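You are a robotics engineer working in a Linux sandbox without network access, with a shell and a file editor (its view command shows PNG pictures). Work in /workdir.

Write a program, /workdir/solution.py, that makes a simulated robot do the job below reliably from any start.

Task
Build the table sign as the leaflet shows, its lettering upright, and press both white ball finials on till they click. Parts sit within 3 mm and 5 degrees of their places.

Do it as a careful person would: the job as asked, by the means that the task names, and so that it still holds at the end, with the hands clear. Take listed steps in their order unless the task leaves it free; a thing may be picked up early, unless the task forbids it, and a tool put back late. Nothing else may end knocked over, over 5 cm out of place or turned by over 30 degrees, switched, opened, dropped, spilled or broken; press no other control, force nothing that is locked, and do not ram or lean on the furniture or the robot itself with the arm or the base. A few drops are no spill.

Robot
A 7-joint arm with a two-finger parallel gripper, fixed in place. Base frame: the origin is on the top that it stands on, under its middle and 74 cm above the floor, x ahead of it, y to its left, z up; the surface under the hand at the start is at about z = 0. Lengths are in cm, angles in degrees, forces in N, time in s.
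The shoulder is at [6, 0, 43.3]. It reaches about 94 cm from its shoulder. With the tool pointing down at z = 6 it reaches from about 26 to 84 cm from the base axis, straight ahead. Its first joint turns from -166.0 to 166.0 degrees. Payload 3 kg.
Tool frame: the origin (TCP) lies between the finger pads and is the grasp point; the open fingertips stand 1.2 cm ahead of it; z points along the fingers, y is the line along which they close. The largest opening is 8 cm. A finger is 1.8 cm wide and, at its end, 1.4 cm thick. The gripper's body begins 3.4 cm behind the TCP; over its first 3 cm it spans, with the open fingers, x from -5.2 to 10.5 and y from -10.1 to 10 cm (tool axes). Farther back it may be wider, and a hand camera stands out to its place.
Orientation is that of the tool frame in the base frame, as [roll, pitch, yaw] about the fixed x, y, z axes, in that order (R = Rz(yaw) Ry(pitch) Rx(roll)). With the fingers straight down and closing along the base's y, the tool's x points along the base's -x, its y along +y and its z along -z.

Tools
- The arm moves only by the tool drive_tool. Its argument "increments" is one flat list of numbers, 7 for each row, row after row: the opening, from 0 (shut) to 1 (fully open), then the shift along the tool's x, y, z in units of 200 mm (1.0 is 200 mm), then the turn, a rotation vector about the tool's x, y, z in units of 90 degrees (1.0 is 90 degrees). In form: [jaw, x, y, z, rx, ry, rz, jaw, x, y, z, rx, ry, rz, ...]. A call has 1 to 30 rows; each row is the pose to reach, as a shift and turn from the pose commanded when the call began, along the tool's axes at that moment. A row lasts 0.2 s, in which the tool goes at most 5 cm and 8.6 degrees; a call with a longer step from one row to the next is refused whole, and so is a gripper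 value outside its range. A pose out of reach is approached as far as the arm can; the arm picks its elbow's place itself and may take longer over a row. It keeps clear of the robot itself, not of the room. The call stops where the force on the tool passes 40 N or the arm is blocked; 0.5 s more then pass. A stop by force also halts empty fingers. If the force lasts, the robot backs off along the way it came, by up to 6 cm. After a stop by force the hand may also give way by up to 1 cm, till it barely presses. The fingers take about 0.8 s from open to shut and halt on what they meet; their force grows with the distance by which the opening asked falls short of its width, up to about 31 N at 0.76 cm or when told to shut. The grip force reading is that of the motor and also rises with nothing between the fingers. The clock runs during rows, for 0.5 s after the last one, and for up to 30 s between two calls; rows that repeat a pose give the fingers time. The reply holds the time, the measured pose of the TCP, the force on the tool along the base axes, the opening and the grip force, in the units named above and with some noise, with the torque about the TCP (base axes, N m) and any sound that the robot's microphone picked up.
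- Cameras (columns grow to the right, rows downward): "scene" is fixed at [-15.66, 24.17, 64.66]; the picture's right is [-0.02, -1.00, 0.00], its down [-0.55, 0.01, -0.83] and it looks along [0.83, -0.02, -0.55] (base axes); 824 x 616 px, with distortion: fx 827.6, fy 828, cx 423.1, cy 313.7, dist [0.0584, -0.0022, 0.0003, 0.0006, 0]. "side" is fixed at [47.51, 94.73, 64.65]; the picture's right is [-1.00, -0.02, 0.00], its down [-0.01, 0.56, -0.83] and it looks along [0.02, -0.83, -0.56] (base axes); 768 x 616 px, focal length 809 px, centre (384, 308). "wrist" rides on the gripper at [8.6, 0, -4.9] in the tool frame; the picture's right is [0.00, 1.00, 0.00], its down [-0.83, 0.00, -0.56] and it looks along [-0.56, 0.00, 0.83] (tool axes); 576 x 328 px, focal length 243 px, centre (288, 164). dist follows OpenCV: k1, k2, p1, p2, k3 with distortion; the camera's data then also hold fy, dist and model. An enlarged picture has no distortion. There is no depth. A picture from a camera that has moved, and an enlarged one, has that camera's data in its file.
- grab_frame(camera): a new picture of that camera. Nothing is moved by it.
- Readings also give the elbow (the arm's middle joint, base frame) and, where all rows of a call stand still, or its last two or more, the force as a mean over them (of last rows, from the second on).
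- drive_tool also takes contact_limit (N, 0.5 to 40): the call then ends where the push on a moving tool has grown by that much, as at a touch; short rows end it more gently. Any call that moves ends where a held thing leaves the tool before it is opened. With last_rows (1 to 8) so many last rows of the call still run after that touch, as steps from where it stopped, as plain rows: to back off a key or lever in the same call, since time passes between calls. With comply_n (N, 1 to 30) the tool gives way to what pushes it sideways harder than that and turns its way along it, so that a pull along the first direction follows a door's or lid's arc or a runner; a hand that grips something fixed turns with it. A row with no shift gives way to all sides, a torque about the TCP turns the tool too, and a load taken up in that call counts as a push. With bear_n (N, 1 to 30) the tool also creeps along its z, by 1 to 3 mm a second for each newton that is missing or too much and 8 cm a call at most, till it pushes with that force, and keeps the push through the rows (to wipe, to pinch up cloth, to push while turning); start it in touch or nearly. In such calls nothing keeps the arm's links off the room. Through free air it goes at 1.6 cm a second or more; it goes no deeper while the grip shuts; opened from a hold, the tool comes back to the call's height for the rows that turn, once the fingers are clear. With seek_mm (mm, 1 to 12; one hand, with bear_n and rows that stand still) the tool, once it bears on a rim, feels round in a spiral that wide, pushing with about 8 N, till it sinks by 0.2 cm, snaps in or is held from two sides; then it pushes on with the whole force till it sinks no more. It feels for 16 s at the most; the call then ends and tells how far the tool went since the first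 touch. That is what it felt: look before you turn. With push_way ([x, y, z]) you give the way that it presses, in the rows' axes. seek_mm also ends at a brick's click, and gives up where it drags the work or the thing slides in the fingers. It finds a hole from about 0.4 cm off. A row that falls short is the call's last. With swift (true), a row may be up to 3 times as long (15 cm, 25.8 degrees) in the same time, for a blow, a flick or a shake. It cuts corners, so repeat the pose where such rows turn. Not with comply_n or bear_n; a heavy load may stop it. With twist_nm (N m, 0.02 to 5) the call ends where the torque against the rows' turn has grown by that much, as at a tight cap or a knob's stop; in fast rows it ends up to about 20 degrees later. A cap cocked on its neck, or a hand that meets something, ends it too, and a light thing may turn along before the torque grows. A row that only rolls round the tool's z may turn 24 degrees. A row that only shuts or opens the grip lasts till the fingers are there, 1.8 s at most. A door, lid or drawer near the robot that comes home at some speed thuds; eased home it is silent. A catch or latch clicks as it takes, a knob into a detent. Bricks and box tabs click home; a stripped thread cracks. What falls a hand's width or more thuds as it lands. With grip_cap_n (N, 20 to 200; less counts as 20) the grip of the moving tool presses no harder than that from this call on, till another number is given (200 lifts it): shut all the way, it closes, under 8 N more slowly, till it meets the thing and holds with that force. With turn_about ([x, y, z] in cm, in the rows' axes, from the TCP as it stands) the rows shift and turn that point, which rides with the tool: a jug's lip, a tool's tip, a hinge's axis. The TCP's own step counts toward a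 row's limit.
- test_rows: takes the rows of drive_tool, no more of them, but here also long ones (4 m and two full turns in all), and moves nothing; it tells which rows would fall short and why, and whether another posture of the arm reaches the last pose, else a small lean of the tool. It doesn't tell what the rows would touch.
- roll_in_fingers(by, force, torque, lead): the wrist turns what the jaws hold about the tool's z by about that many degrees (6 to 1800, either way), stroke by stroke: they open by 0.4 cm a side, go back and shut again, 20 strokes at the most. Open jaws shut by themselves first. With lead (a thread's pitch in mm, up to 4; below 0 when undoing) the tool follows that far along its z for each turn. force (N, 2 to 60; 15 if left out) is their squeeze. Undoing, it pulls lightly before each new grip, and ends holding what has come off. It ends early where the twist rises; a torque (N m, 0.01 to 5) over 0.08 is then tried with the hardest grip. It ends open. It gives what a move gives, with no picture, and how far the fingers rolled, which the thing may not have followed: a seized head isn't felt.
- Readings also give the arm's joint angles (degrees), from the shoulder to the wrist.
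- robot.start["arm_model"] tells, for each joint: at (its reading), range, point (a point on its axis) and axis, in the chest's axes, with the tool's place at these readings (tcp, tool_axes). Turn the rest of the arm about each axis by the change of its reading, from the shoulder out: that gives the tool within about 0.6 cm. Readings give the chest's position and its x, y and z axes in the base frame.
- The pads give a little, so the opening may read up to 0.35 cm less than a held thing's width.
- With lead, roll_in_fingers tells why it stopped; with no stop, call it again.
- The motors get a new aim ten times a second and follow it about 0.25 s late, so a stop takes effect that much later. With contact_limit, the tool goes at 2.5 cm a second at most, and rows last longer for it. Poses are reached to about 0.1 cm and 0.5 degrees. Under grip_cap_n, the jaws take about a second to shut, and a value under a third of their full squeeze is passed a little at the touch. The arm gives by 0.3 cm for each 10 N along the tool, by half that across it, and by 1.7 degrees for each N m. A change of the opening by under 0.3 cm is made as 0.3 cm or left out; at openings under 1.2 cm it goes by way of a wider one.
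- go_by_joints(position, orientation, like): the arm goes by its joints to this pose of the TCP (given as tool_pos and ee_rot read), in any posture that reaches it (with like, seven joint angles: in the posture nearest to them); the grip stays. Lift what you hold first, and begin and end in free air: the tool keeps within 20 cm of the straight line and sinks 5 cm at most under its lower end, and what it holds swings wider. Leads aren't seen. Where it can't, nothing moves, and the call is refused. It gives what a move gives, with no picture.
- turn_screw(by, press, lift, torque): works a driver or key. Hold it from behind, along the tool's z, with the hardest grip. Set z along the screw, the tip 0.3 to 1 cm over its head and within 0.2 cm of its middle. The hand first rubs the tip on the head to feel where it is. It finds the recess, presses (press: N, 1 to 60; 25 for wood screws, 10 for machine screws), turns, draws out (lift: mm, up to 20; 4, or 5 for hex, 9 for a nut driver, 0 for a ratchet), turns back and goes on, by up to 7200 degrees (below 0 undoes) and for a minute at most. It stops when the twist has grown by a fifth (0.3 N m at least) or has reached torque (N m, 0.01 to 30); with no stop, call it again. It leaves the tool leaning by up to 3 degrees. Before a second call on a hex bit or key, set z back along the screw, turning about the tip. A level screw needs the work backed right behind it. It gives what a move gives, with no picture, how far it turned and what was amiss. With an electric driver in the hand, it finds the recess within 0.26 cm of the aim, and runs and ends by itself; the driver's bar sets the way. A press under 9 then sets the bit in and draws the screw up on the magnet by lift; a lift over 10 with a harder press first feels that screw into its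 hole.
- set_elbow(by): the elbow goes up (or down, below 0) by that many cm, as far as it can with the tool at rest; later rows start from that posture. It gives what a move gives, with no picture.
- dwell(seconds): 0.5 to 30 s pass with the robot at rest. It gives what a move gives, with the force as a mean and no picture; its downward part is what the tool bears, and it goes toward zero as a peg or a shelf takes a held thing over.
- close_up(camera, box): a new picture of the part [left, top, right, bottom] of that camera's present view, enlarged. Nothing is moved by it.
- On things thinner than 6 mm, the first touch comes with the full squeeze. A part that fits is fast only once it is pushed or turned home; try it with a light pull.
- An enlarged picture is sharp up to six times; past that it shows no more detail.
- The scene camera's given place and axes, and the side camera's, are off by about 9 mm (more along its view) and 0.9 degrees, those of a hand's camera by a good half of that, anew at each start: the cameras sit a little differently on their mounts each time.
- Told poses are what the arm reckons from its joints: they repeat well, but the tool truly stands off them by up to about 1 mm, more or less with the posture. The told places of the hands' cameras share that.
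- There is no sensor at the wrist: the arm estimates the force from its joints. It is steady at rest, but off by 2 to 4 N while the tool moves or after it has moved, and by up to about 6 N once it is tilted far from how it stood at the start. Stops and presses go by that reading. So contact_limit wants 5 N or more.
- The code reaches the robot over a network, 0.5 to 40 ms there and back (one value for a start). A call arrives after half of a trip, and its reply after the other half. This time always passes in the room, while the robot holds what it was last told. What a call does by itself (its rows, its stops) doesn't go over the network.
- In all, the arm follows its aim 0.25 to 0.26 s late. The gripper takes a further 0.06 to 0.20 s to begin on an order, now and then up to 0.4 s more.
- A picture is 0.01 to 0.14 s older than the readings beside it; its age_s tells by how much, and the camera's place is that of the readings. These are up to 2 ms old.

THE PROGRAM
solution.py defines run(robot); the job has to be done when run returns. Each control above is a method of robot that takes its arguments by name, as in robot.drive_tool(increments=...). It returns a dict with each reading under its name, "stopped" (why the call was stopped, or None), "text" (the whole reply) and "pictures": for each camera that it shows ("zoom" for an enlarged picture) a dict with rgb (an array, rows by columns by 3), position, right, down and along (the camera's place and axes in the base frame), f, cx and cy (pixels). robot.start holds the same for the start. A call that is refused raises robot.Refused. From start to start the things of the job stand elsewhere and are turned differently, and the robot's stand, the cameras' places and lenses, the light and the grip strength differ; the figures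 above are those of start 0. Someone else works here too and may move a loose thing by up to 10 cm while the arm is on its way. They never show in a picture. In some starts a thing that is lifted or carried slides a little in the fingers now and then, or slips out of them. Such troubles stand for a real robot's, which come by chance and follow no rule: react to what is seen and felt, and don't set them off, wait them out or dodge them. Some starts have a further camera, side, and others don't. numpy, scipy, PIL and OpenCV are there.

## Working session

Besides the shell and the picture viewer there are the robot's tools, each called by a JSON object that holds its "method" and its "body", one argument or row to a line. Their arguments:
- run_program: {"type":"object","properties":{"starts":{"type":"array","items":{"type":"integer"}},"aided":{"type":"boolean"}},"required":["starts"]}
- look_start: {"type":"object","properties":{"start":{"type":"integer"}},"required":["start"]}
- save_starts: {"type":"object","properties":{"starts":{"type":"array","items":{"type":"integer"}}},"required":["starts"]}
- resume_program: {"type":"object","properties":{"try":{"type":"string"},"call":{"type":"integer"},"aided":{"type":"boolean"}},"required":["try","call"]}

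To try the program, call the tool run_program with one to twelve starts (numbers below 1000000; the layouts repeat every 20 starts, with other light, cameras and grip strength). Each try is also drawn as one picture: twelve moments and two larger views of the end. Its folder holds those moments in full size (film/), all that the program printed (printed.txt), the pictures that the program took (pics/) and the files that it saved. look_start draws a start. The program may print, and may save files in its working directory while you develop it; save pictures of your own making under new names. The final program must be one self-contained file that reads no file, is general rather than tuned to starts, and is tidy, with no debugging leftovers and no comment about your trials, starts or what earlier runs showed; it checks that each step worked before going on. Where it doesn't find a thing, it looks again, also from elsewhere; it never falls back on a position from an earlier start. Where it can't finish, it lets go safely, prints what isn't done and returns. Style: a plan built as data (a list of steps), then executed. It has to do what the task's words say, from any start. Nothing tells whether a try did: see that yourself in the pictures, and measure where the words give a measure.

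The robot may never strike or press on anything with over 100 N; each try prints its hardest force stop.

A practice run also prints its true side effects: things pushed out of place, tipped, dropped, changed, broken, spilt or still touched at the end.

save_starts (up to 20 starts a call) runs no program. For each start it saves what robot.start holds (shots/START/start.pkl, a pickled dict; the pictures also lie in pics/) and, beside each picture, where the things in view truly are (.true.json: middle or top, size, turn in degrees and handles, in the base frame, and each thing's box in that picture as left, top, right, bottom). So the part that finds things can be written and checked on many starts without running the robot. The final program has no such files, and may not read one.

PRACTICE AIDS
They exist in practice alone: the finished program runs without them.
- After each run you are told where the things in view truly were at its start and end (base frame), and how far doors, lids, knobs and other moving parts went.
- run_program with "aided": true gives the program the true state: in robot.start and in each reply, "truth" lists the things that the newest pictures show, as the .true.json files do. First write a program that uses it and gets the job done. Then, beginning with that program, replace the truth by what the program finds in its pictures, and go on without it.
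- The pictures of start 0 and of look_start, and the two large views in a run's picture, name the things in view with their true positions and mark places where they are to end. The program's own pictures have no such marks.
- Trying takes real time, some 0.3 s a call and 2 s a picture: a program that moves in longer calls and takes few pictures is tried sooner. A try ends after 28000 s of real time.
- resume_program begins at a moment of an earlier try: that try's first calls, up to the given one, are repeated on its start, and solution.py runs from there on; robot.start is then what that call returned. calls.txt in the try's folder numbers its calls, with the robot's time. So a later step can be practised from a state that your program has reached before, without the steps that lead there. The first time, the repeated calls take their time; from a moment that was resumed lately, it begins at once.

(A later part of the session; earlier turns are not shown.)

View /workdir/tmp/v629.png

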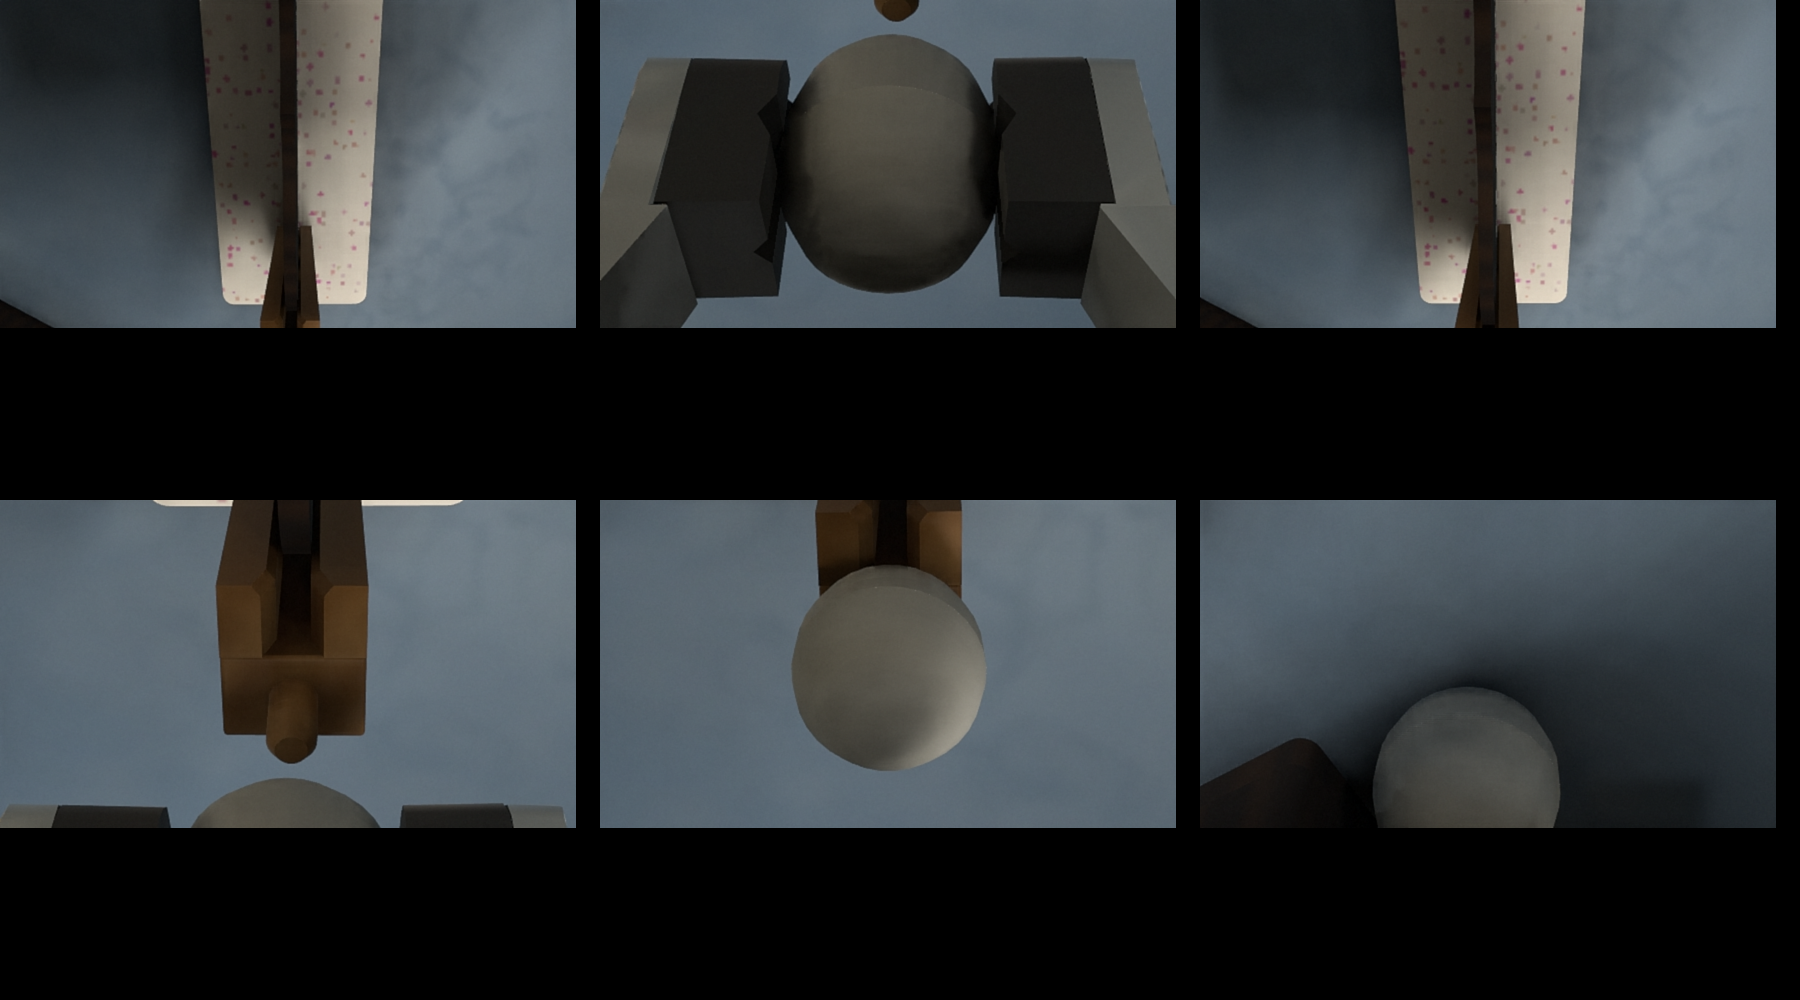

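View /workdir/runs/061_start624/film.png

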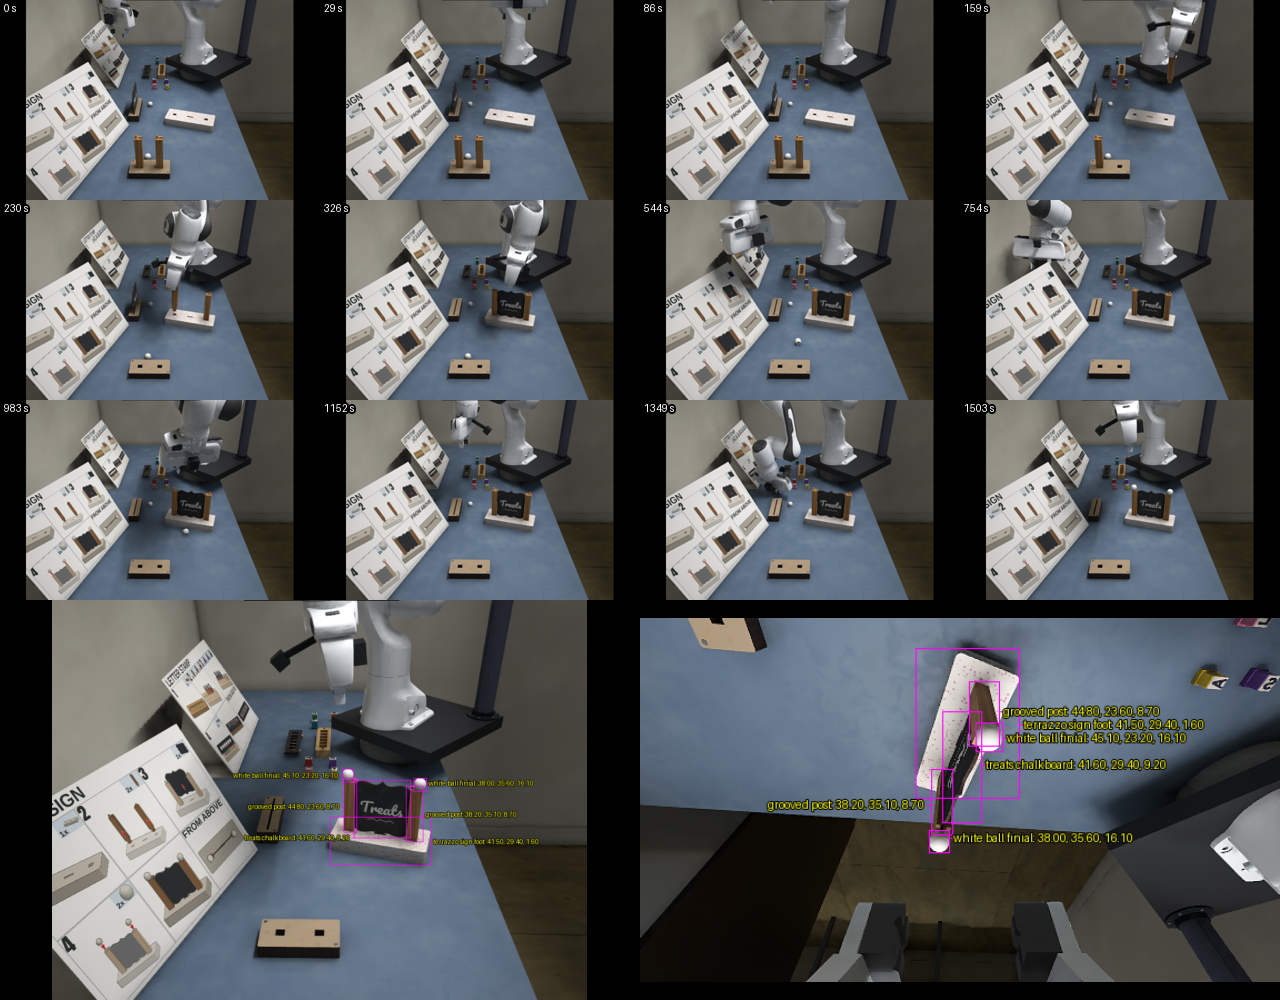

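```bash
cd /workdir && cat src/e_hand.py && sed -n 1,400p src/c_kit.py
```

```text
# ---------------------------------------------------------------- moving the hand

def line(start, goal, step, turn=7.5):
    """Evenly spaced poses after start, the last of them goal."""
    move = inverse(start) @ goal
    shift, spin = move[:3, 3], turn_of(move)
    count = int(max(1, np.ceil(norm(shift) / step), np.ceil(norm(spin) / turn)))
    return [start @ pose(shift * k / count, spin * k / count) for k in range(1, count + 1)]


class Hand:
    """Drives the tool and keeps the newest readings. aim is the pose that was last commanded."""

    def __init__(self, robot):
        self.robot, self.clicks = robot, 0
        self.read(robot.start)
        self.aim = self.tool
        self.jaw = min(self.opening / MAX_OPENING, 1.0)

    def read(self, reply):
        self.tool = pose(reply["tool_pos"])
        self.tool[:3, :3] = Rotation.from_euler("xyz", reply["ee_rot"], degrees=True).as_matrix()
        self.joints = np.array(reply["joint angles"], float)
        self.opening, self.force = reply["gripper_width"], np.array(reply["contact_force"], float)
        self.stopped = reply["stopped"]
        sounds = [line for line in reply["text"].splitlines() if line.startswith("heard")]
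        self.clicks += any("snap" in line or "click" in line for line in sounds)
        debug("   t", reply["t"], "p", reply["tool_pos"], "F", reply["contact_force"], "w", self.opening, "q", self.joints.round().astype(int).tolist(), [l for l in reply["text"].split("\n") if not l.startswith(("t:", "tool_pos", "ee_rot", "contact_force", "torque", "gripper_", "joint", "elbow", "chest", "mean f"))] or "")  # DEBUG

    def drive(self, poses, **options):
        """Goes through the poses, one row each. Tells whether the hand got to the last one."""
        while poses:
            steps = [inverse(self.aim) @ p for p in poses[:30]]
            steps = list(itertools.takewhile(lambda s: norm(turn_of(s)) < 165, steps))
            rows = [[self.jaw, *(s[:3, 3] / 20), *(turn_of(s) / 90)] for s in steps]
            self.read(self.robot.drive_tool(increments=np.ravel(rows).tolist(), **options))
            self.aim, poses = poses[len(steps) - 1], poses[len(steps):]
            lag = inverse(self.aim) @ self.tool
            if self.stopped or norm(lag[:3, 3]) > 1.5 or norm(turn_of(lag)) > 4:
                self.aim = self.tool
                return False
        return True

    def go(self, goal, step=3.0, **options):
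        return self.drive(line(self.aim, goal, step), **options)

    def feel(self, goal, step=0.5):
        """Goes to the goal unless something pushes back first."""
        return self.go(goal, step, contact_limit=8)

    def set_opening(self, width):
        self.jaw = min(width / MAX_OPENING, 1.0)
        self.drive([self.aim] * 4)

    def rest(self):
        """Lets the arm come to rest in free air; later moves start from where it then stands."""
        self.read(self.robot.dwell(seconds=0.5))
        self.aim = self.tool

    def swing(self, goal, joints):
        """Goes to the goal by the joints, ending in the posture nearest to the given one."""
        angles = Rotation.from_matrix(goal[:3, :3]).as_euler("xyz", degrees=True)
        try:
            self.read(self.robot.go_by_joints(position=goal[:3, 3].tolist(), orientation=angles.tolist(),
                                              like=joints.tolist()))
        except self.robot.Refused as why:
            debug("REFUSED", goal[:3, 3].round(), joints.round(), why)  # DEBUG
            return False
        self.aim = self.tool
        return not self.stopped


# ---------------------------------------------------------------- the kit's parts

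MAX_OPENING = 8.0
FOOT_TOP, SOCKET_X = 3.2, 6.65
TENON, POST_TOP, PEG_X, PEG_TOP = 1.8, 13.6, 0.5, 14.6
RACK_TOP, RACK_X = 2.55, 3.2
EASEL_TOP, BOARD_IN_EASEL, BOARD_REST, BOARD_THICKNESS = 3.1, 7.2, 6.0, 0.35
BALL_MIDDLE, BALL_TOP = 1.1, 2.2


def slab(length, width, top, corner, openings=()):
    """A block that lies on the table. Shadows blur its lower edges, so only the upper ones count."""
    corners = prism(rounded(length, width, corner), (0, top))
    edges = [edge for edge in solid_edges(corners) if min(edge[0][2], edge[1][2]) > 0]
    return Shape([corners], edges + [edge for opening in openings for edge in rim(*opening, top)], 0.3)


def post_shape():
    """Upright, the origin under the tenon and the groove toward -x."""
    shaft = box((-1.1, 1.1), (-0.9, 0.9), (TENON, POST_TOP))
    tenon = np.vstack([box((-0.7, 0.7), (-0.6, 0.6), (0.12, TENON)), box((-0.58, 0.58), (-0.48, 0.48), (0,))])
    peg = lathe([(0.3, POST_TOP), (0.3, PEG_TOP - 0.2), (0.2, PEG_TOP)], PEG_X)
    edges = [e for e in solid_edges(shaft) if not (e[0][0] < 0 and e[1][0] < 0 and e[0][2] == e[1][2])]
    edges += [e for e in solid_edges(tenon) if min(e[0][2], e[1][2]) < TENON]
    edges += [e for e in solid_edges(peg) if max(e[0][2], e[1][2]) > POST_TOP]
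    edges.append((np.array((-0.1, -0.3, POST_TOP)), np.array((-0.1, 0.3, POST_TOP)), UP, UP, True))
    for z, (y, end) in itertools.product((TENON, POST_TOP), ((-0.9, -0.5), (0.9, 0.5))):
        edges.append((np.array((-1.1, y, z)), np.array((-1.1, end, z)), (-1, 0, 0), UP * np.sign(z - 7), True))
    return Shape([shaft, tenon, peg], edges, 0.12)


def board_outline():
    """Upright in the x-z plane, the origin at its middle."""
    eighth = np.array([(0, 6.48), (0.3, 6.08), (0.5, 5.9), (0.8, 5.68), (1.1, 5.56), (1.4, 5.53), (1.8, 5.55),
                       (2.3, 5.67), (2.8, 5.82), (3.3, 5.94), (3.8, 5.99), (4.2, 5.97), (4.6, 5.85), (5.0, 5.63),
                       (5.33, 5.33)])
    quarter = np.vstack([eighth, eighth[-2:0:-1, ::-1]])
    quarter = np.c_[quarter[:, 0], np.zeros(len(quarter)), quarter[:, 1]]
    return np.vstack([carry(pose(turn=(0, angle, 0)), quarter) for angle in (0, 90, 180, 270)])


def board_shape():
    outline = board_outline()
    across, half = np.array([0.0, 1.0, 0.0]), BOARD_THICKNESS / 2
    normals = unit(np.cross(np.roll(outline, -1, 0) - outline, across))
    edges = []
    for a, b, normal, last in zip(outline, np.roll(outline, -1, 0), normals, np.roll(normals, 1, 0)):
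        edges += [(a + half * face, b + half * face, normal, face, True) for face in (across, -across)]
        edges += [(a - half * across, a + half * across, normal, last, normal @ last < 0.5)] * 3
    core, points = rounded(11, 11, 1.5), [(6.45, 0), (0, 6.45), (-6.45, 0), (0, -6.45)]
    lobes = [rounded(4, 4, 1.9) + (x, z) for x in (-3.93, 3.93) for z in (-3.93, 3.93)]
    return Shape([prism(part, (-half, half))[:, (0, 2, 1)] for part in (core, points, *lobes)], edges, 0.1)


def ball_shape():
    """Upright, the origin in the mouth of its hole. The solid ends above the hole's bevel, which it must not hide."""
    profile = [(0.81, 0), (1.09, 0.4), (1.18, BALL_MIDDLE), (1.09, 1.55), (0.87, 1.9), (0.56, 2.13), (0.15, BALL_TOP)]
    edges = [(a, b, one, two, a[2] == b[2] == 0) for a, b, one, two, _ in solid_edges(lathe(profile))]
    for ring in (lathe([(0.43, 0)]), lathe([(0.32, 0.09)])):
        edges += [(a, b, -UP, -UP, True) for a, b in zip(ring, np.roll(ring, -1, 0))]
    return Shape([lathe([(0.81, 0.09), *profile[1:]])], edges, 0.15)


def leaflet_shape():
    """A card that leans back over a base plate, its print toward -y."""
    front, ridge, back = (-9.65, 0.35), (5.5, 26.45), (9.75, 0.1)
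    corners = np.array([(x, y, z) for x in (-21, 21) for y, z in (front, ridge, back)], float)
    pairs = ((0, 3), (1, 4), (2, 5), (0, 1), (3, 4), (0, 2), (3, 5))
    return Shape([corners], [(corners[a], corners[b], UP, UP, True) for a, b in pairs], 0.7)


def finger_shape(side):
    """One finger in the tool frame, its pad's face at y = 0."""
    pad = box((-0.9, 0.9), (0, side * 1.44), (-0.45, 1.2))
    stem = np.vstack([box((-0.9, 0.9), (side * 0.8, side * 1.6), (-0.45,)),
                      box((-1.05, 1.05), (side * 0.9, side * 3), (-3.4,))])
    return Shape([pad, stem], [])


def finger_lines(side):
    """The edges of a finger that the wrist camera sees."""
    lines = np.array([(0.788, 0.080, 1.105, 0.810, 1.360, 1.103), (0.898, 0.943, -0.417, 0.885, 0.950, 0.763),
                      (0.892, 1.438, -0.417, 0.893, 1.427, 0.763), (0.876, 0.300, -0.475, 0.871, 0.850, -0.478),
                      (-0.869, 0.060, -0.477, -0.876, 0.800, -0.493), (-0.803, 0.809, -0.524, 0.797, 0.806, -0.531),
                      (0.914, 1.588, -0.578, 0.962, 1.997, -1.262), (-0.804, -0.012, -0.492, -0.353, -0.004, -0.492)])
    core = box((-0.1, 0.1), (side * 0.4, side * 0.5), (0.3, 0.4))
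    front = (1, 0, 0)
    return Shape([core], [(a, b, front, front, True) for a, b in lines.reshape(-1, 2, 3) * (1, side, 1)], 0.04)


FOOT = slab(20, 8, FOOT_TOP, 0.6, [(-SOCKET_X, 1.44, 1.24), (SOCKET_X, 1.44, 1.24), (0, 2.56, 0.52)])
RACK = slab(13, 6, RACK_TOP, 0.3)
EASEL = slab(15, 4.45, EASEL_TOP, 0.3, [(0, 13.1, 0.44)])
POST = post_shape()
BOARD = board_shape()
BALL = ball_shape()
LEAFLET = leaflet_shape()
PLINTH = Shape([box((-20, 15.5), (-12, 24), (5.5, 10.5)), box((-12, 15), (-9, 9), (0, 30))], [])
MAST = Shape([prism(rounded(7, 7, 3) + (-15, 18.5), (10, 100))], [])
FINGERS = {side: finger_shape(side) for side in (-1, 1)}
FINGER_LINES = {side: finger_lines(side) for side in (-1, 1)}

POST_HEAD = box((-1.1, 1.1), (-0.9, 0.9), (POST_TOP - 1.5, PEG_TOP))
BOARD_EDGE = np.array([[(6, 0, -3.8), (6, 0, 3.8)], [(6, 0, 3.8), (5.3, 0, 5.3)],
                       [(5.3, 0, 5.3), (3.8, 0, 6)], [(3.8, 0, 6), (1, 0, 5.6)]])

GROUPS = {
    "foot": [("foot", FOOT, np.eye(4))],
    "rack": [("rack", RACK, np.eye(4))] + [("post", POST, flat(x, 0, 0.7)) for x in (-RACK_X, RACK_X)],
    "easel": [("easel", EASEL, np.eye(4)), ("board", BOARD, flat(0, 0, BOARD_IN_EASEL))],
    "finial": [("finial", BALL, np.eye(4))],
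}
```

{"method": "run_program", "body": {
  "starts": [636,637,638,639,640,641,642,643,644,645,646,647]
}}

```text
start 636: the program ran to its end; ended at 557 s after 333 calls; force stops 0; side effects: none; picture: runs/062_start636/film.png
truly, at the start (base frame, cm): terrazzo sign foot middle [25.0, 56.6, 1.6], turned -158.0 degrees; grooved post middle [15.3, 72.5, 8.0], turned 0.0 degrees; grooved post middle [21.7, 72.5, 8.0], turned 0.0 degrees; treats chalkboard middle [27.5, 37.0, 7.2], turned -90.0 degrees; white ball finial middle [4.5, 61.0, 1.1], turned 61.0 degrees; white ball finial middle [10.1, 46.5, 1.1], turned -44.0 degrees; yellow letter block middle [13.5, 14.5, 1.5], turned 0.0 degrees
truly, at the end (base frame, cm): terrazzo sign foot middle [25.0, 56.7, 1.6], turned -158.0 degrees; grooved post middle [31.2, 59.1, 8.7], turned 22.0 degrees; grooved post middle [18.8, 54.1, 8.7], turned -158.0 degrees; treats chalkboard middle [24.9, 56.6, 9.2], turned -158.0 degrees; white ball finial middle [31.6, 59.3, 16.1], turned -167.0 degrees; white ball finial middle [18.3, 53.9, 16.1], turned -112.0 degrees; leaflet middle [49.5, 65.4, 13.3], turned -94.0 degrees
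The sign is built.

start 637: the program ran to its end; ended at 636 s after 384 calls; force stops 0; side effects: none; picture: runs/062_start637/film.png
truly, at the start (base frame, cm): terrazzo sign foot middle [3.2, 58.8, 1.6], turned 86.0 degrees; grooved post middle [15.3, 72.5, 8.0], turned 0.0 degrees; grooved post middle [21.7, 72.5, 8.0], turned 0.0 degrees; treats chalkboard middle [27.5, 37.0, 7.2], turned -90.0 degrees; white ball finial middle [19.7, 40.2, 1.1], turned 32.0 degrees; white ball finial middle [13.5, 56.0, 1.1], turned 158.0 degrees; leaflet middle [37.5, 69.3, 13.3], turned -89.0 degrees; pink letter block middle [20.3, 14.0, 1.5], turned -90.0 degrees; yellow letter block middle [13.5, 14.5, 1.5], turned 0.0 degrees
truly, at the end (base frame, cm): terrazzo sign foot middle [3.2, 58.8, 1.6], turned 86.0 degrees; grooved post middle [3.7, 65.4, 8.7], turned 87.0 degrees; grooved post middle [2.7, 52.1, 8.7], turned -95.0 degrees; treats chalkboard middle [3.2, 58.8, 9.2], turned -94.0 degrees; white ball finial middle [2.7, 51.6, 16.1], turned -35.0 degrees; white ball finial middle [3.7, 65.9, 16.1], turned -141.0 degrees
Setback while trying to stand the second post in the foot: the post is not where it was seen.
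Setback while trying to stand the second post in the foot: the post's groove faces the other way.
The sign is built.

start 638: the program ran to its end; ended at 940 s after 545 calls; force stops 0; side effects: none; picture: runs/062_start638/film.png
truly, at the start (base frame, cm): terrazzo sign foot middle [14.0, 51.0, 1.6], turned 19.0 degrees; grooved post middle [15.3, 67.5, 8.0], turned 0.0 degrees; grooved post middle [21.7, 67.5, 8.0], turned 0.0 degrees; treats chalkboard middle [27.5, 32.0, 7.2], turned -90.0 degrees; white ball finial middle [16.7, 37.9, 1.1], turned -175.0 degrees; white ball finial middle [21.1, 38.6, 1.1], turned 81.0 degrees; leaflet middle [39.5, 69.9, 13.3], turned -82.0 degrees
truly, at the end (base frame, cm): terrazzo sign foot middle [14.0, 51.0, 1.6], turned 19.0 degrees; grooved post middle [7.7, 48.9, 8.7], turned -160.0 degrees; grooved post middle [20.3, 53.2, 8.7], turned 19.0 degrees; treats chalkboard middle [14.0, 51.0, 9.2], turned -161.0 degrees; white ball finial middle [7.2, 48.7, 16.1], turned 0.0 degrees; white ball finial middle [20.8, 53.4, 16.1], turned -71.0 degrees; leaflet middle [39.5, 69.9, 13.3], turned -82.0 degrees
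Setback while trying to slide the board down the grooves: the board is not in the fingers.
Setback while trying to put the first finial on: the finial is not in the fingers.
The sign is built.

start 639: the program ran to its end; ended at 504 s after 325 calls; force stops 0; side effects: none; picture: runs/062_start639/film.png
truly, at the start (base frame, cm): terrazzo sign foot middle [9.6, 42.2, 1.6], turned -58.0 degrees; grooved post middle [15.3, 67.5, 8.0], turned 0.0 degrees; grooved post middle [21.7, 67.5, 8.0], turned 0.0 degrees; treats chalkboard middle [27.5, 32.0, 7.2], turned -90.0 degrees; white ball finial middle [32.4, 57.4, 1.1], turned -10.0 degrees; white ball finial middle [24.0, 36.3, 1.1], turned -76.0 degrees; leaflet middle [49.4, 51.7, 13.3], turned -90.0 degrees; pink letter block middle [20.3, 9.0, 1.5], turned -90.0 degrees; yellow letter block middle [13.5, 9.5, 1.5], turned 0.0 degrees
truly, at the end (base frame, cm): terrazzo sign foot middle [9.6, 42.2, 1.6], turned -58.0 degrees; grooved post middle [13.1, 36.5, 8.7], turned -58.0 degrees; grooved post middle [6.1, 47.8, 8.7], turned 122.0 degrees; treats chalkboard middle [9.5, 42.2, 9.2], turned -59.0 degrees; white ball finial middle [5.8, 48.2, 16.1], turned 108.0 degrees; white ball finial middle [13.3, 36.1, 16.1], turned 16.0 degrees
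The sign is built.

start 640: the program ran to its end; ended at 5680 s after 3161 calls; force stops 0; side effects: sign finial on the floor; picture: runs/062_start640/film.png
truly, at the start (base frame, cm): terrazzo sign foot middle [52.2, 25.7, 1.6], turned 105.0 degrees; grooved post middle [69.2, 40.4, 8.0], turned -45.0 degrees; grooved post middle [73.7, 35.9, 8.0], turned -45.0 degrees; treats chalkboard middle [52.7, 6.7, 7.2], turned -135.0 degrees; white ball finial middle [39.9, 17.5, 1.1], turned 147.0 degrees; white ball finial middle [67.5, 28.8, 1.1], turned 121.0 degrees; pink letter block middle [31.3, -4.5, 1.5], turned -135.0 degrees; red letter block middle [27.4, -9.0, 1.5], turned 45.0 degrees; yellow letter block middle [26.9, 0.7, 1.5], turned -45.0 degrees; purple letter block middle [22.8, -4.1, 1.5], turned -135.0 degrees; leaflet middle [77.7, 8.7, 13.3], turned -132.0 degrees; leaflet middle [37.7, -39.2, 13.3], turned -135.0 degrees; black keeper frame middle [21.2, -22.6, 1.5], turned -135.0 degrees
truly, at the end (base frame, cm): terrazzo sign foot middle [52.2, 25.7, 1.6], turned 105.0 degrees; grooved post middle [53.9, 19.3, 8.7], turned -75.0 degrees; grooved post middle [50.6, 32.2, 8.7], turned 105.0 degrees; treats chalkboard middle [52.2, 25.8, 9.2], turned -76.0 degrees; white ball finial middle [-10.1, 166.2, -72.8], turned -80.0 degrees; white ball finial middle [54.0, 18.8, 16.1], turned -164.0 degrees; yellow letter block middle [26.9, 0.7, 1.5], turned -45.0 degrees; pink letter block middle [31.3, -4.5, 1.5], turned -135.0 degrees; purple letter block middle [22.8, -4.1, 1.5], turned -135.0 degrees; red letter block middle [27.4, -9.0, 1.5], turned 45.0 degrees
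Setback while trying to put the second finial on: the finial is not in the fingers.
Setback while trying to put the second finial on: the finial is not in the fingers.
Setback while trying to put the second finial on: the finial is not in the fingers.
Setback while trying to put the second finial on: the finial is not in the fingers.
Setback while trying to put the second finial on: the finial is not in the fingers.
Setback while trying to put the second finial on: the finial is not in the fingers.
Setback while trying to put the second finial on: the finial could not be found again.
Setback while trying to put the second finial on: the finial could not be found again.
Setback while trying to put the second finial on: the finial could not be found again.
Setback while trying to put the second finial on: the finial could not be found again.
Setback while trying to put the second finial on: the finial could not be found again.
Setback while trying to put the second finial on: the finial could not be found again.
Setback while trying to put the second finial on: the finial could not be found again.
Setback while trying to put the second finial on: the finial could not be found again.
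Setback while trying to put the second finial on: the finial could not be found again.
Not done: put the second finial on; have the second finial click home; check the finished sign.

start 641: the program ran to its end; ended at 1561 s after 798 calls; force stops 0; side effects: sign post on the floor; picture: runs/062_start641/film.png
truly, at the start (base frame, cm): terrazzo sign foot middle [54.4, 24.3, 1.6], turned 127.0 degrees; grooved post middle [62.1, 40.4, 8.0], turned -45.0 degrees; grooved post middle [66.6, 35.9, 8.0], turned -45.0 degrees; treats chalkboard middle [45.6, 6.7, 7.2], turned -135.0 degrees; white ball finial middle [45.1, 19.5, 1.1], turned -17.0 degrees; white ball finial middle [33.4, 29.9, 1.1], turned -69.0 degrees; leaflet middle [74.9, 8.2, 13.3], turned -139.0 degrees; pink letter block middle [24.3, -4.5, 1.5], turned -135.0 degrees
truly, at the end (base frame, cm): terrazzo sign foot middle [54.4, 24.3, 1.6], turned 127.0 degrees; grooved post middle [31.4, 83.1, -73.1], turned 163.0 degrees; grooved post middle [50.4, 29.6, 8.7], turned 127.0 degrees; treats chalkboard middle [45.6, 6.7, 7.2], turned -135.0 degrees; white ball finial middle [45.1, 19.5, 1.1], turned -17.0 degrees; white ball finial middle [33.4, 29.9, 1.1], turned -69.0 degrees
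Setback while trying to stand the first post in the foot: the post does not come up.
Setback while trying to stand the second post in the foot: the post is not in the fingers.
Setback while trying to stand the second post in the foot: the post is not in the fingers.
Setback while trying to stand the second post in the foot: the post is not in the fingers.
Setback while trying to stand the second post in the foot: the post is not in the fingers.
Setback while trying to stand the second post in the foot: the post is not in the fingers.
Setback while trying to stand the second post in the foot: the hand has no room to move the post.
Setback while trying to stand the second post in the foot: the hand has no room to move the post.
Setback while trying to stand the second post in the foot: the hand has no room to move the post.
Setback while trying to stand the second post in the foot: the hand has no room to move the post.
Setback while trying to stand the second post in the foot: the hand has no room to move the post.
Setback while trying to stand the second post in the foot: the hand has no room to move the post.
Setback while trying to stand the second post in the foot: the hand has no room to move the post.
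Setback while trying to stand the second post in the foot: the hand has no room to move the post.
Setback while trying to stand the second post in the foot: the hand has no room to move the post.
Setback while trying to stand the second post in the foot: the hand has no room to move the post.
Not done: stand the second post in the foot; slide the board down the grooves; put the first finial on; have the first finial click home; put the second finial on; have the second finial click home; check the finished sign.

start 642: the program ran to its end; ended at 763 s after 463 calls; force stops 0; side effects: none; picture: runs/062_start642/film.png
truly, at the start (base frame, cm): terrazzo sign foot middle [42.1, -17.1, 1.6], turned -22.0 degrees; grooved post middle [57.5, -20.3, 8.0], turned -90.0 degrees; grooved post middle [57.5, -26.7, 8.0], turned -90.0 degrees; treats chalkboard middle [22.0, -32.5, 7.2], turned -180.0 degrees; white ball finial middle [10.9, -29.5, 1.1], turned 143.0 degrees; white ball finial middle [26.5, -10.5, 1.1], turned 149.0 degrees; pink letter block middle [-1.0, -25.3, 1.5], turned -180.0 degrees; yellow letter block middle [-0.5, -18.5, 1.5], turned -90.0 degrees; red letter block middle [-7.0, -25.7, 1.5], turned 0.0 degrees; purple letter block middle [-6.8, -19.0, 1.5], turned -180.0 degrees
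truly, at the end (base frame, cm): terrazzo sign foot middle [42.1, -17.1, 1.6], turned -22.0 degrees; grooved post middle [35.9, -14.5, 8.7], turned 158.0 degrees; grooved post middle [48.2, -19.6, 8.7], turned -22.0 degrees; treats chalkboard middle [42.1, -17.1, 9.2], turned 157.0 degrees; white ball finial middle [48.7, -19.8, 16.1], turned 173.0 degrees; white ball finial middle [35.4, -14.3, 16.1], turned -176.0 degrees
Setback while trying to put the first finial on: the finial is not where it was seen.
The sign is built.

start 643: the program ran to its end; ended at 924 s after 512 calls; force stops 0; side effects: none; picture: runs/062_start643/film.png
truly, at the start (base frame, cm): terrazzo sign foot middle [30.7, 64.5, 1.6], turned 93.0 degrees; grooved post middle [15.3, 67.5, 8.0], turned 0.0 degrees; grooved post middle [21.7, 67.5, 8.0], turned 0.0 degrees; treats chalkboard middle [27.5, 32.0, 7.2], turned -90.0 degrees; white ball finial middle [14.3, 40.9, 1.1], turned -5.0 degrees; white ball finial middle [22.1, 47.6, 1.1], turned -110.0 degrees
truly, at the end (base frame, cm): terrazzo sign foot middle [30.7, 64.5, 1.6], turned 93.0 degrees; grooved post middle [31.1, 57.8, 8.7], turned -87.0 degrees; grooved post middle [30.3, 71.1, 8.7], turned 93.0 degrees; treats chalkboard middle [48.5, 19.9, 0.2], turned -1.0 degrees; white ball finial middle [14.3, 40.9, 1.1], turned -5.0 degrees; white ball finial middle [22.1, 47.6, 1.1], turned -110.0 degrees
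Setback while trying to slide the board down the grooves: the board is not in the fingers.
Setback while trying to slide the board down the grooves: the hand cannot get at the board where it lies.
Setback while trying to slide the board down the grooves: the hand cannot get at the board where it lies.
Setback while trying to slide the board down the grooves: the hand cannot get at the board where it lies.
Setback while trying to slide the board down the grooves: the hand cannot get at the board where it lies.
Setback while trying to slide the board down the grooves: the hand cannot get at the board where it lies.
Setback while trying to slide the board down the grooves: the hand cannot get at the board where it lies.
Setback while trying to slide the board down the grooves: the hand cannot get at the board where it lies.
Setback while trying to slide the board down the grooves: the hand cannot get at the board where it lies.
Setback while trying to slide the board down the grooves: the hand cannot get at the board where it lies.
Setback while trying to slide the board down the grooves: the hand cannot get at the board where it lies.
Setback while trying to slide the board down the grooves: the hand cannot get at the board where it lies.
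Setback while trying to slide the board down the grooves: the hand cannot get at the board where it lies.
Setback while trying to slide the board down the grooves: the hand cannot get at the board where it lies.
Setback while trying to slide the board down the grooves: the hand cannot get at the board where it lies.
Not done: slide the board down the grooves; put the first finial on; have the first finial click home; put the second finial on; have the second finial click home; check the finished sign.

start 644: the program ran to its end; ended at 495 s after 318 calls; force stops 0; side effects: none; picture: runs/062_start644/film.png
truly, at the start (base frame, cm): terrazzo sign foot middle [41.5, 29.4, 1.6], turned 120.0 degrees; grooved post middle [69.2, 40.4, 8.0], turned -45.0 degrees; grooved post middle [73.7, 35.9, 8.0], turned -45.0 degrees; treats chalkboard middle [52.7, 6.7, 7.2], turned -135.0 degrees; white ball finial middle [68.1, 33.2, 1.1], turned -8.0 degrees; white ball finial middle [44.6, 7.3, 1.1], turned -81.0 degrees; pink letter block middle [31.3, -4.5, 1.5], turned -135.0 degrees; yellow letter block middle [26.9, 0.7, 1.5], turned -45.0 degrees; red letter block middle [27.4, -9.0, 1.5], turned 45.0 degrees; purple letter block middle [22.8, -4.1, 1.5], turned -135.0 degrees; leaflet middle [84.3, 13.3, 13.3], turned -154.0 degrees
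truly, at the end (base frame, cm): terrazzo sign foot middle [41.5, 29.4, 1.6], turned 120.0 degrees; grooved post middle [38.2, 35.2, 8.7], turned 120.0 degrees; grooved post middle [44.8, 23.6, 8.7], turned -60.0 degrees; treats chalkboard middle [41.5, 29.4, 9.2], turned -60.0 degrees; white ball finial middle [38.0, 35.6, 16.1], turned -92.0 degrees; white ball finial middle [45.1, 23.2, 16.1], turned 74.0 degrees
The sign is built.

start 645: the program ran to its end; ended at 560 s after 363 calls; force stops 0; side effects: none; picture: runs/062_start645/film.png
truly, at the start (base frame, cm): terrazzo sign foot middle [15.5, 56.9, 1.6], turned -144.0 degrees; grooved post middle [20.3, 77.5, 8.0], turned 0.0 degrees; grooved post middle [26.7, 77.5, 8.0], turned 0.0 degrees; treats chalkboard middle [32.5, 42.0, 7.2], turned -90.0 degrees; white ball finial middle [19.1, 69.6, 1.1], turned 70.0 degrees; white ball finial middle [24.7, 30.8, 1.1], turned -38.0 degrees
truly, at the end (base frame, cm): terrazzo sign foot middle [15.5, 56.9, 1.6], turned -144.0 degrees; grooved post middle [10.2, 53.0, 8.7], turned -143.0 degrees; grooved post middle [20.9, 60.9, 8.7], turned 36.0 degrees; treats chalkboard middle [15.5, 56.9, 9.2], turned -143.0 degrees; white ball finial middle [21.3, 61.2, 16.1], turned 129.0 degrees; white ball finial middle [9.8, 52.7, 16.1], turned -54.0 degrees; leaflet middle [50.9, 74.6, 13.3], turned -79.0 degrees
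The sign is built.

start 646: the program ran to its end; ended at 1658 s after 893 calls; force stops 0; side effects: none; picture: runs/062_start646/film.png
truly, at the start (base frame, cm): terrazzo sign foot middle [22.5, 41.1, 1.6], turned 11.0 degrees; grooved post middle [20.3, 57.5, 8.0], turned 0.0 degrees; grooved post middle [26.7, 57.5, 8.0], turned 0.0 degrees; treats chalkboard middle [32.5, 22.0, 7.2], turned -90.0 degrees; white ball finial middle [16.8, 29.8, 1.1], turned 44.0 degrees; white ball finial middle [28.7, 31.2, 1.1], turned -136.0 degrees
truly, at the end (base frame, cm): terrazzo sign foot middle [22.5, 41.1, 1.6], turned 11.0 degrees; grooved post middle [16.0, 39.8, 8.7], turned -169.0 degrees; grooved post middle [29.1, 42.4, 8.7], turned 11.0 degrees; treats chalkboard middle [22.6, 41.2, 9.2], turned -169.0 degrees; white ball finial middle [29.5, 42.5, 16.1], turned 56.0 degrees; white ball finial middle [15.5, 39.7, 16.1], turned 147.0 degrees; leaflet middle [55.8, 56.7, 13.3], turned -90.0 degrees
Setback while trying to keep the finials within reach: the finial is not in the fingers.
Setback while trying to put the first finial on: the finial is not where it was seen.
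Setback while trying to put the first finial on: the finial is not in the fingers.
Setback while trying to put the first finial on: the finial is not in the fingers.
The sign is built.

start 647: the program ran to its end; ended at 508 s after 325 calls; force stops 0; side effects: none; picture: runs/062_start647/film.png
truly, at the start (base frame, cm): terrazzo sign foot middle [23.8, -61.1, 1.6], turned 30.0 degrees; grooved post middle [36.9, -65.6, 8.0], turned -135.0 degrees; grooved post middle [32.4, -70.1, 8.0], turned -135.0 degrees; treats chalkboard middle [3.2, -49.2, 7.2], turned 135.0 degrees; white ball finial middle [6.0, -28.6, 1.1], turned 75.0 degrees; white ball finial middle [32.5, -45.0, 1.1], turned 171.0 degrees; pink letter block middle [-8.0, -27.8, 1.5], turned 135.0 degrees; leaflet middle [-42.7, -34.2, 13.3], turned 135.0 degrees; red letter block middle [-12.5, -23.8, 1.5], turned -45.0 degrees; yellow letter block middle [-2.8, -23.3, 1.5], turned -135.0 degrees; purple letter block middle [-7.6, -19.2, 1.5], turned 135.0 degrees; black keeper frame middle [-26.2, -17.7, 1.5], turned 135.0 degrees; maple stamp mount middle [-19.8, -11.3, 1.6], turned 135.0 degrees
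truly, at the end (base frame, cm): terrazzo sign foot middle [23.8, -61.2, 1.6], turned 30.0 degrees; grooved post middle [29.5, -57.8, 8.7], turned 30.0 degrees; grooved post middle [18.0, -64.5, 8.7], turned -149.0 degrees; treats chalkboard middle [23.7, -61.2, 9.2], turned -149.0 degrees; white ball finial middle [17.6, -64.8, 16.1], turned -135.0 degrees; white ball finial middle [29.9, -57.5, 16.1], turned 78.0 degrees; leaflet middle [6.4, -83.3, 13.3], turned 135.0 degrees
The sign is built.
```

```bash
cd /workdir && ls -la --time-style=full-iso runs/062_start6*/printed.txt | awk '{print $7,$9}'
```

```text
10:27:13.209156812 runs/062_start636/printed.txt
10:28:33.869159592 runs/062_start637/printed.txt
10:36:05.429175155 runs/062_start638/printed.txt
10:26:00.225154297 runs/062_start639/printed.txt
11:50:04.133328132 runs/062_start640/printed.txt
10:54:17.057212777 runs/062_start641/printed.txt
10:32:07.585166958 runs/062_start642/printed.txt
10:36:01.033175003 runs/062_start643/printed.txt
10:24:38.497151480 runs/062_start644/printed.txt
10:25:39.537153584 runs/062_start645/printed.txt
10:50:15.861204465 runs/062_start646/printed.txt
10:24:12.257150576 runs/062_start647/printed.txt
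```

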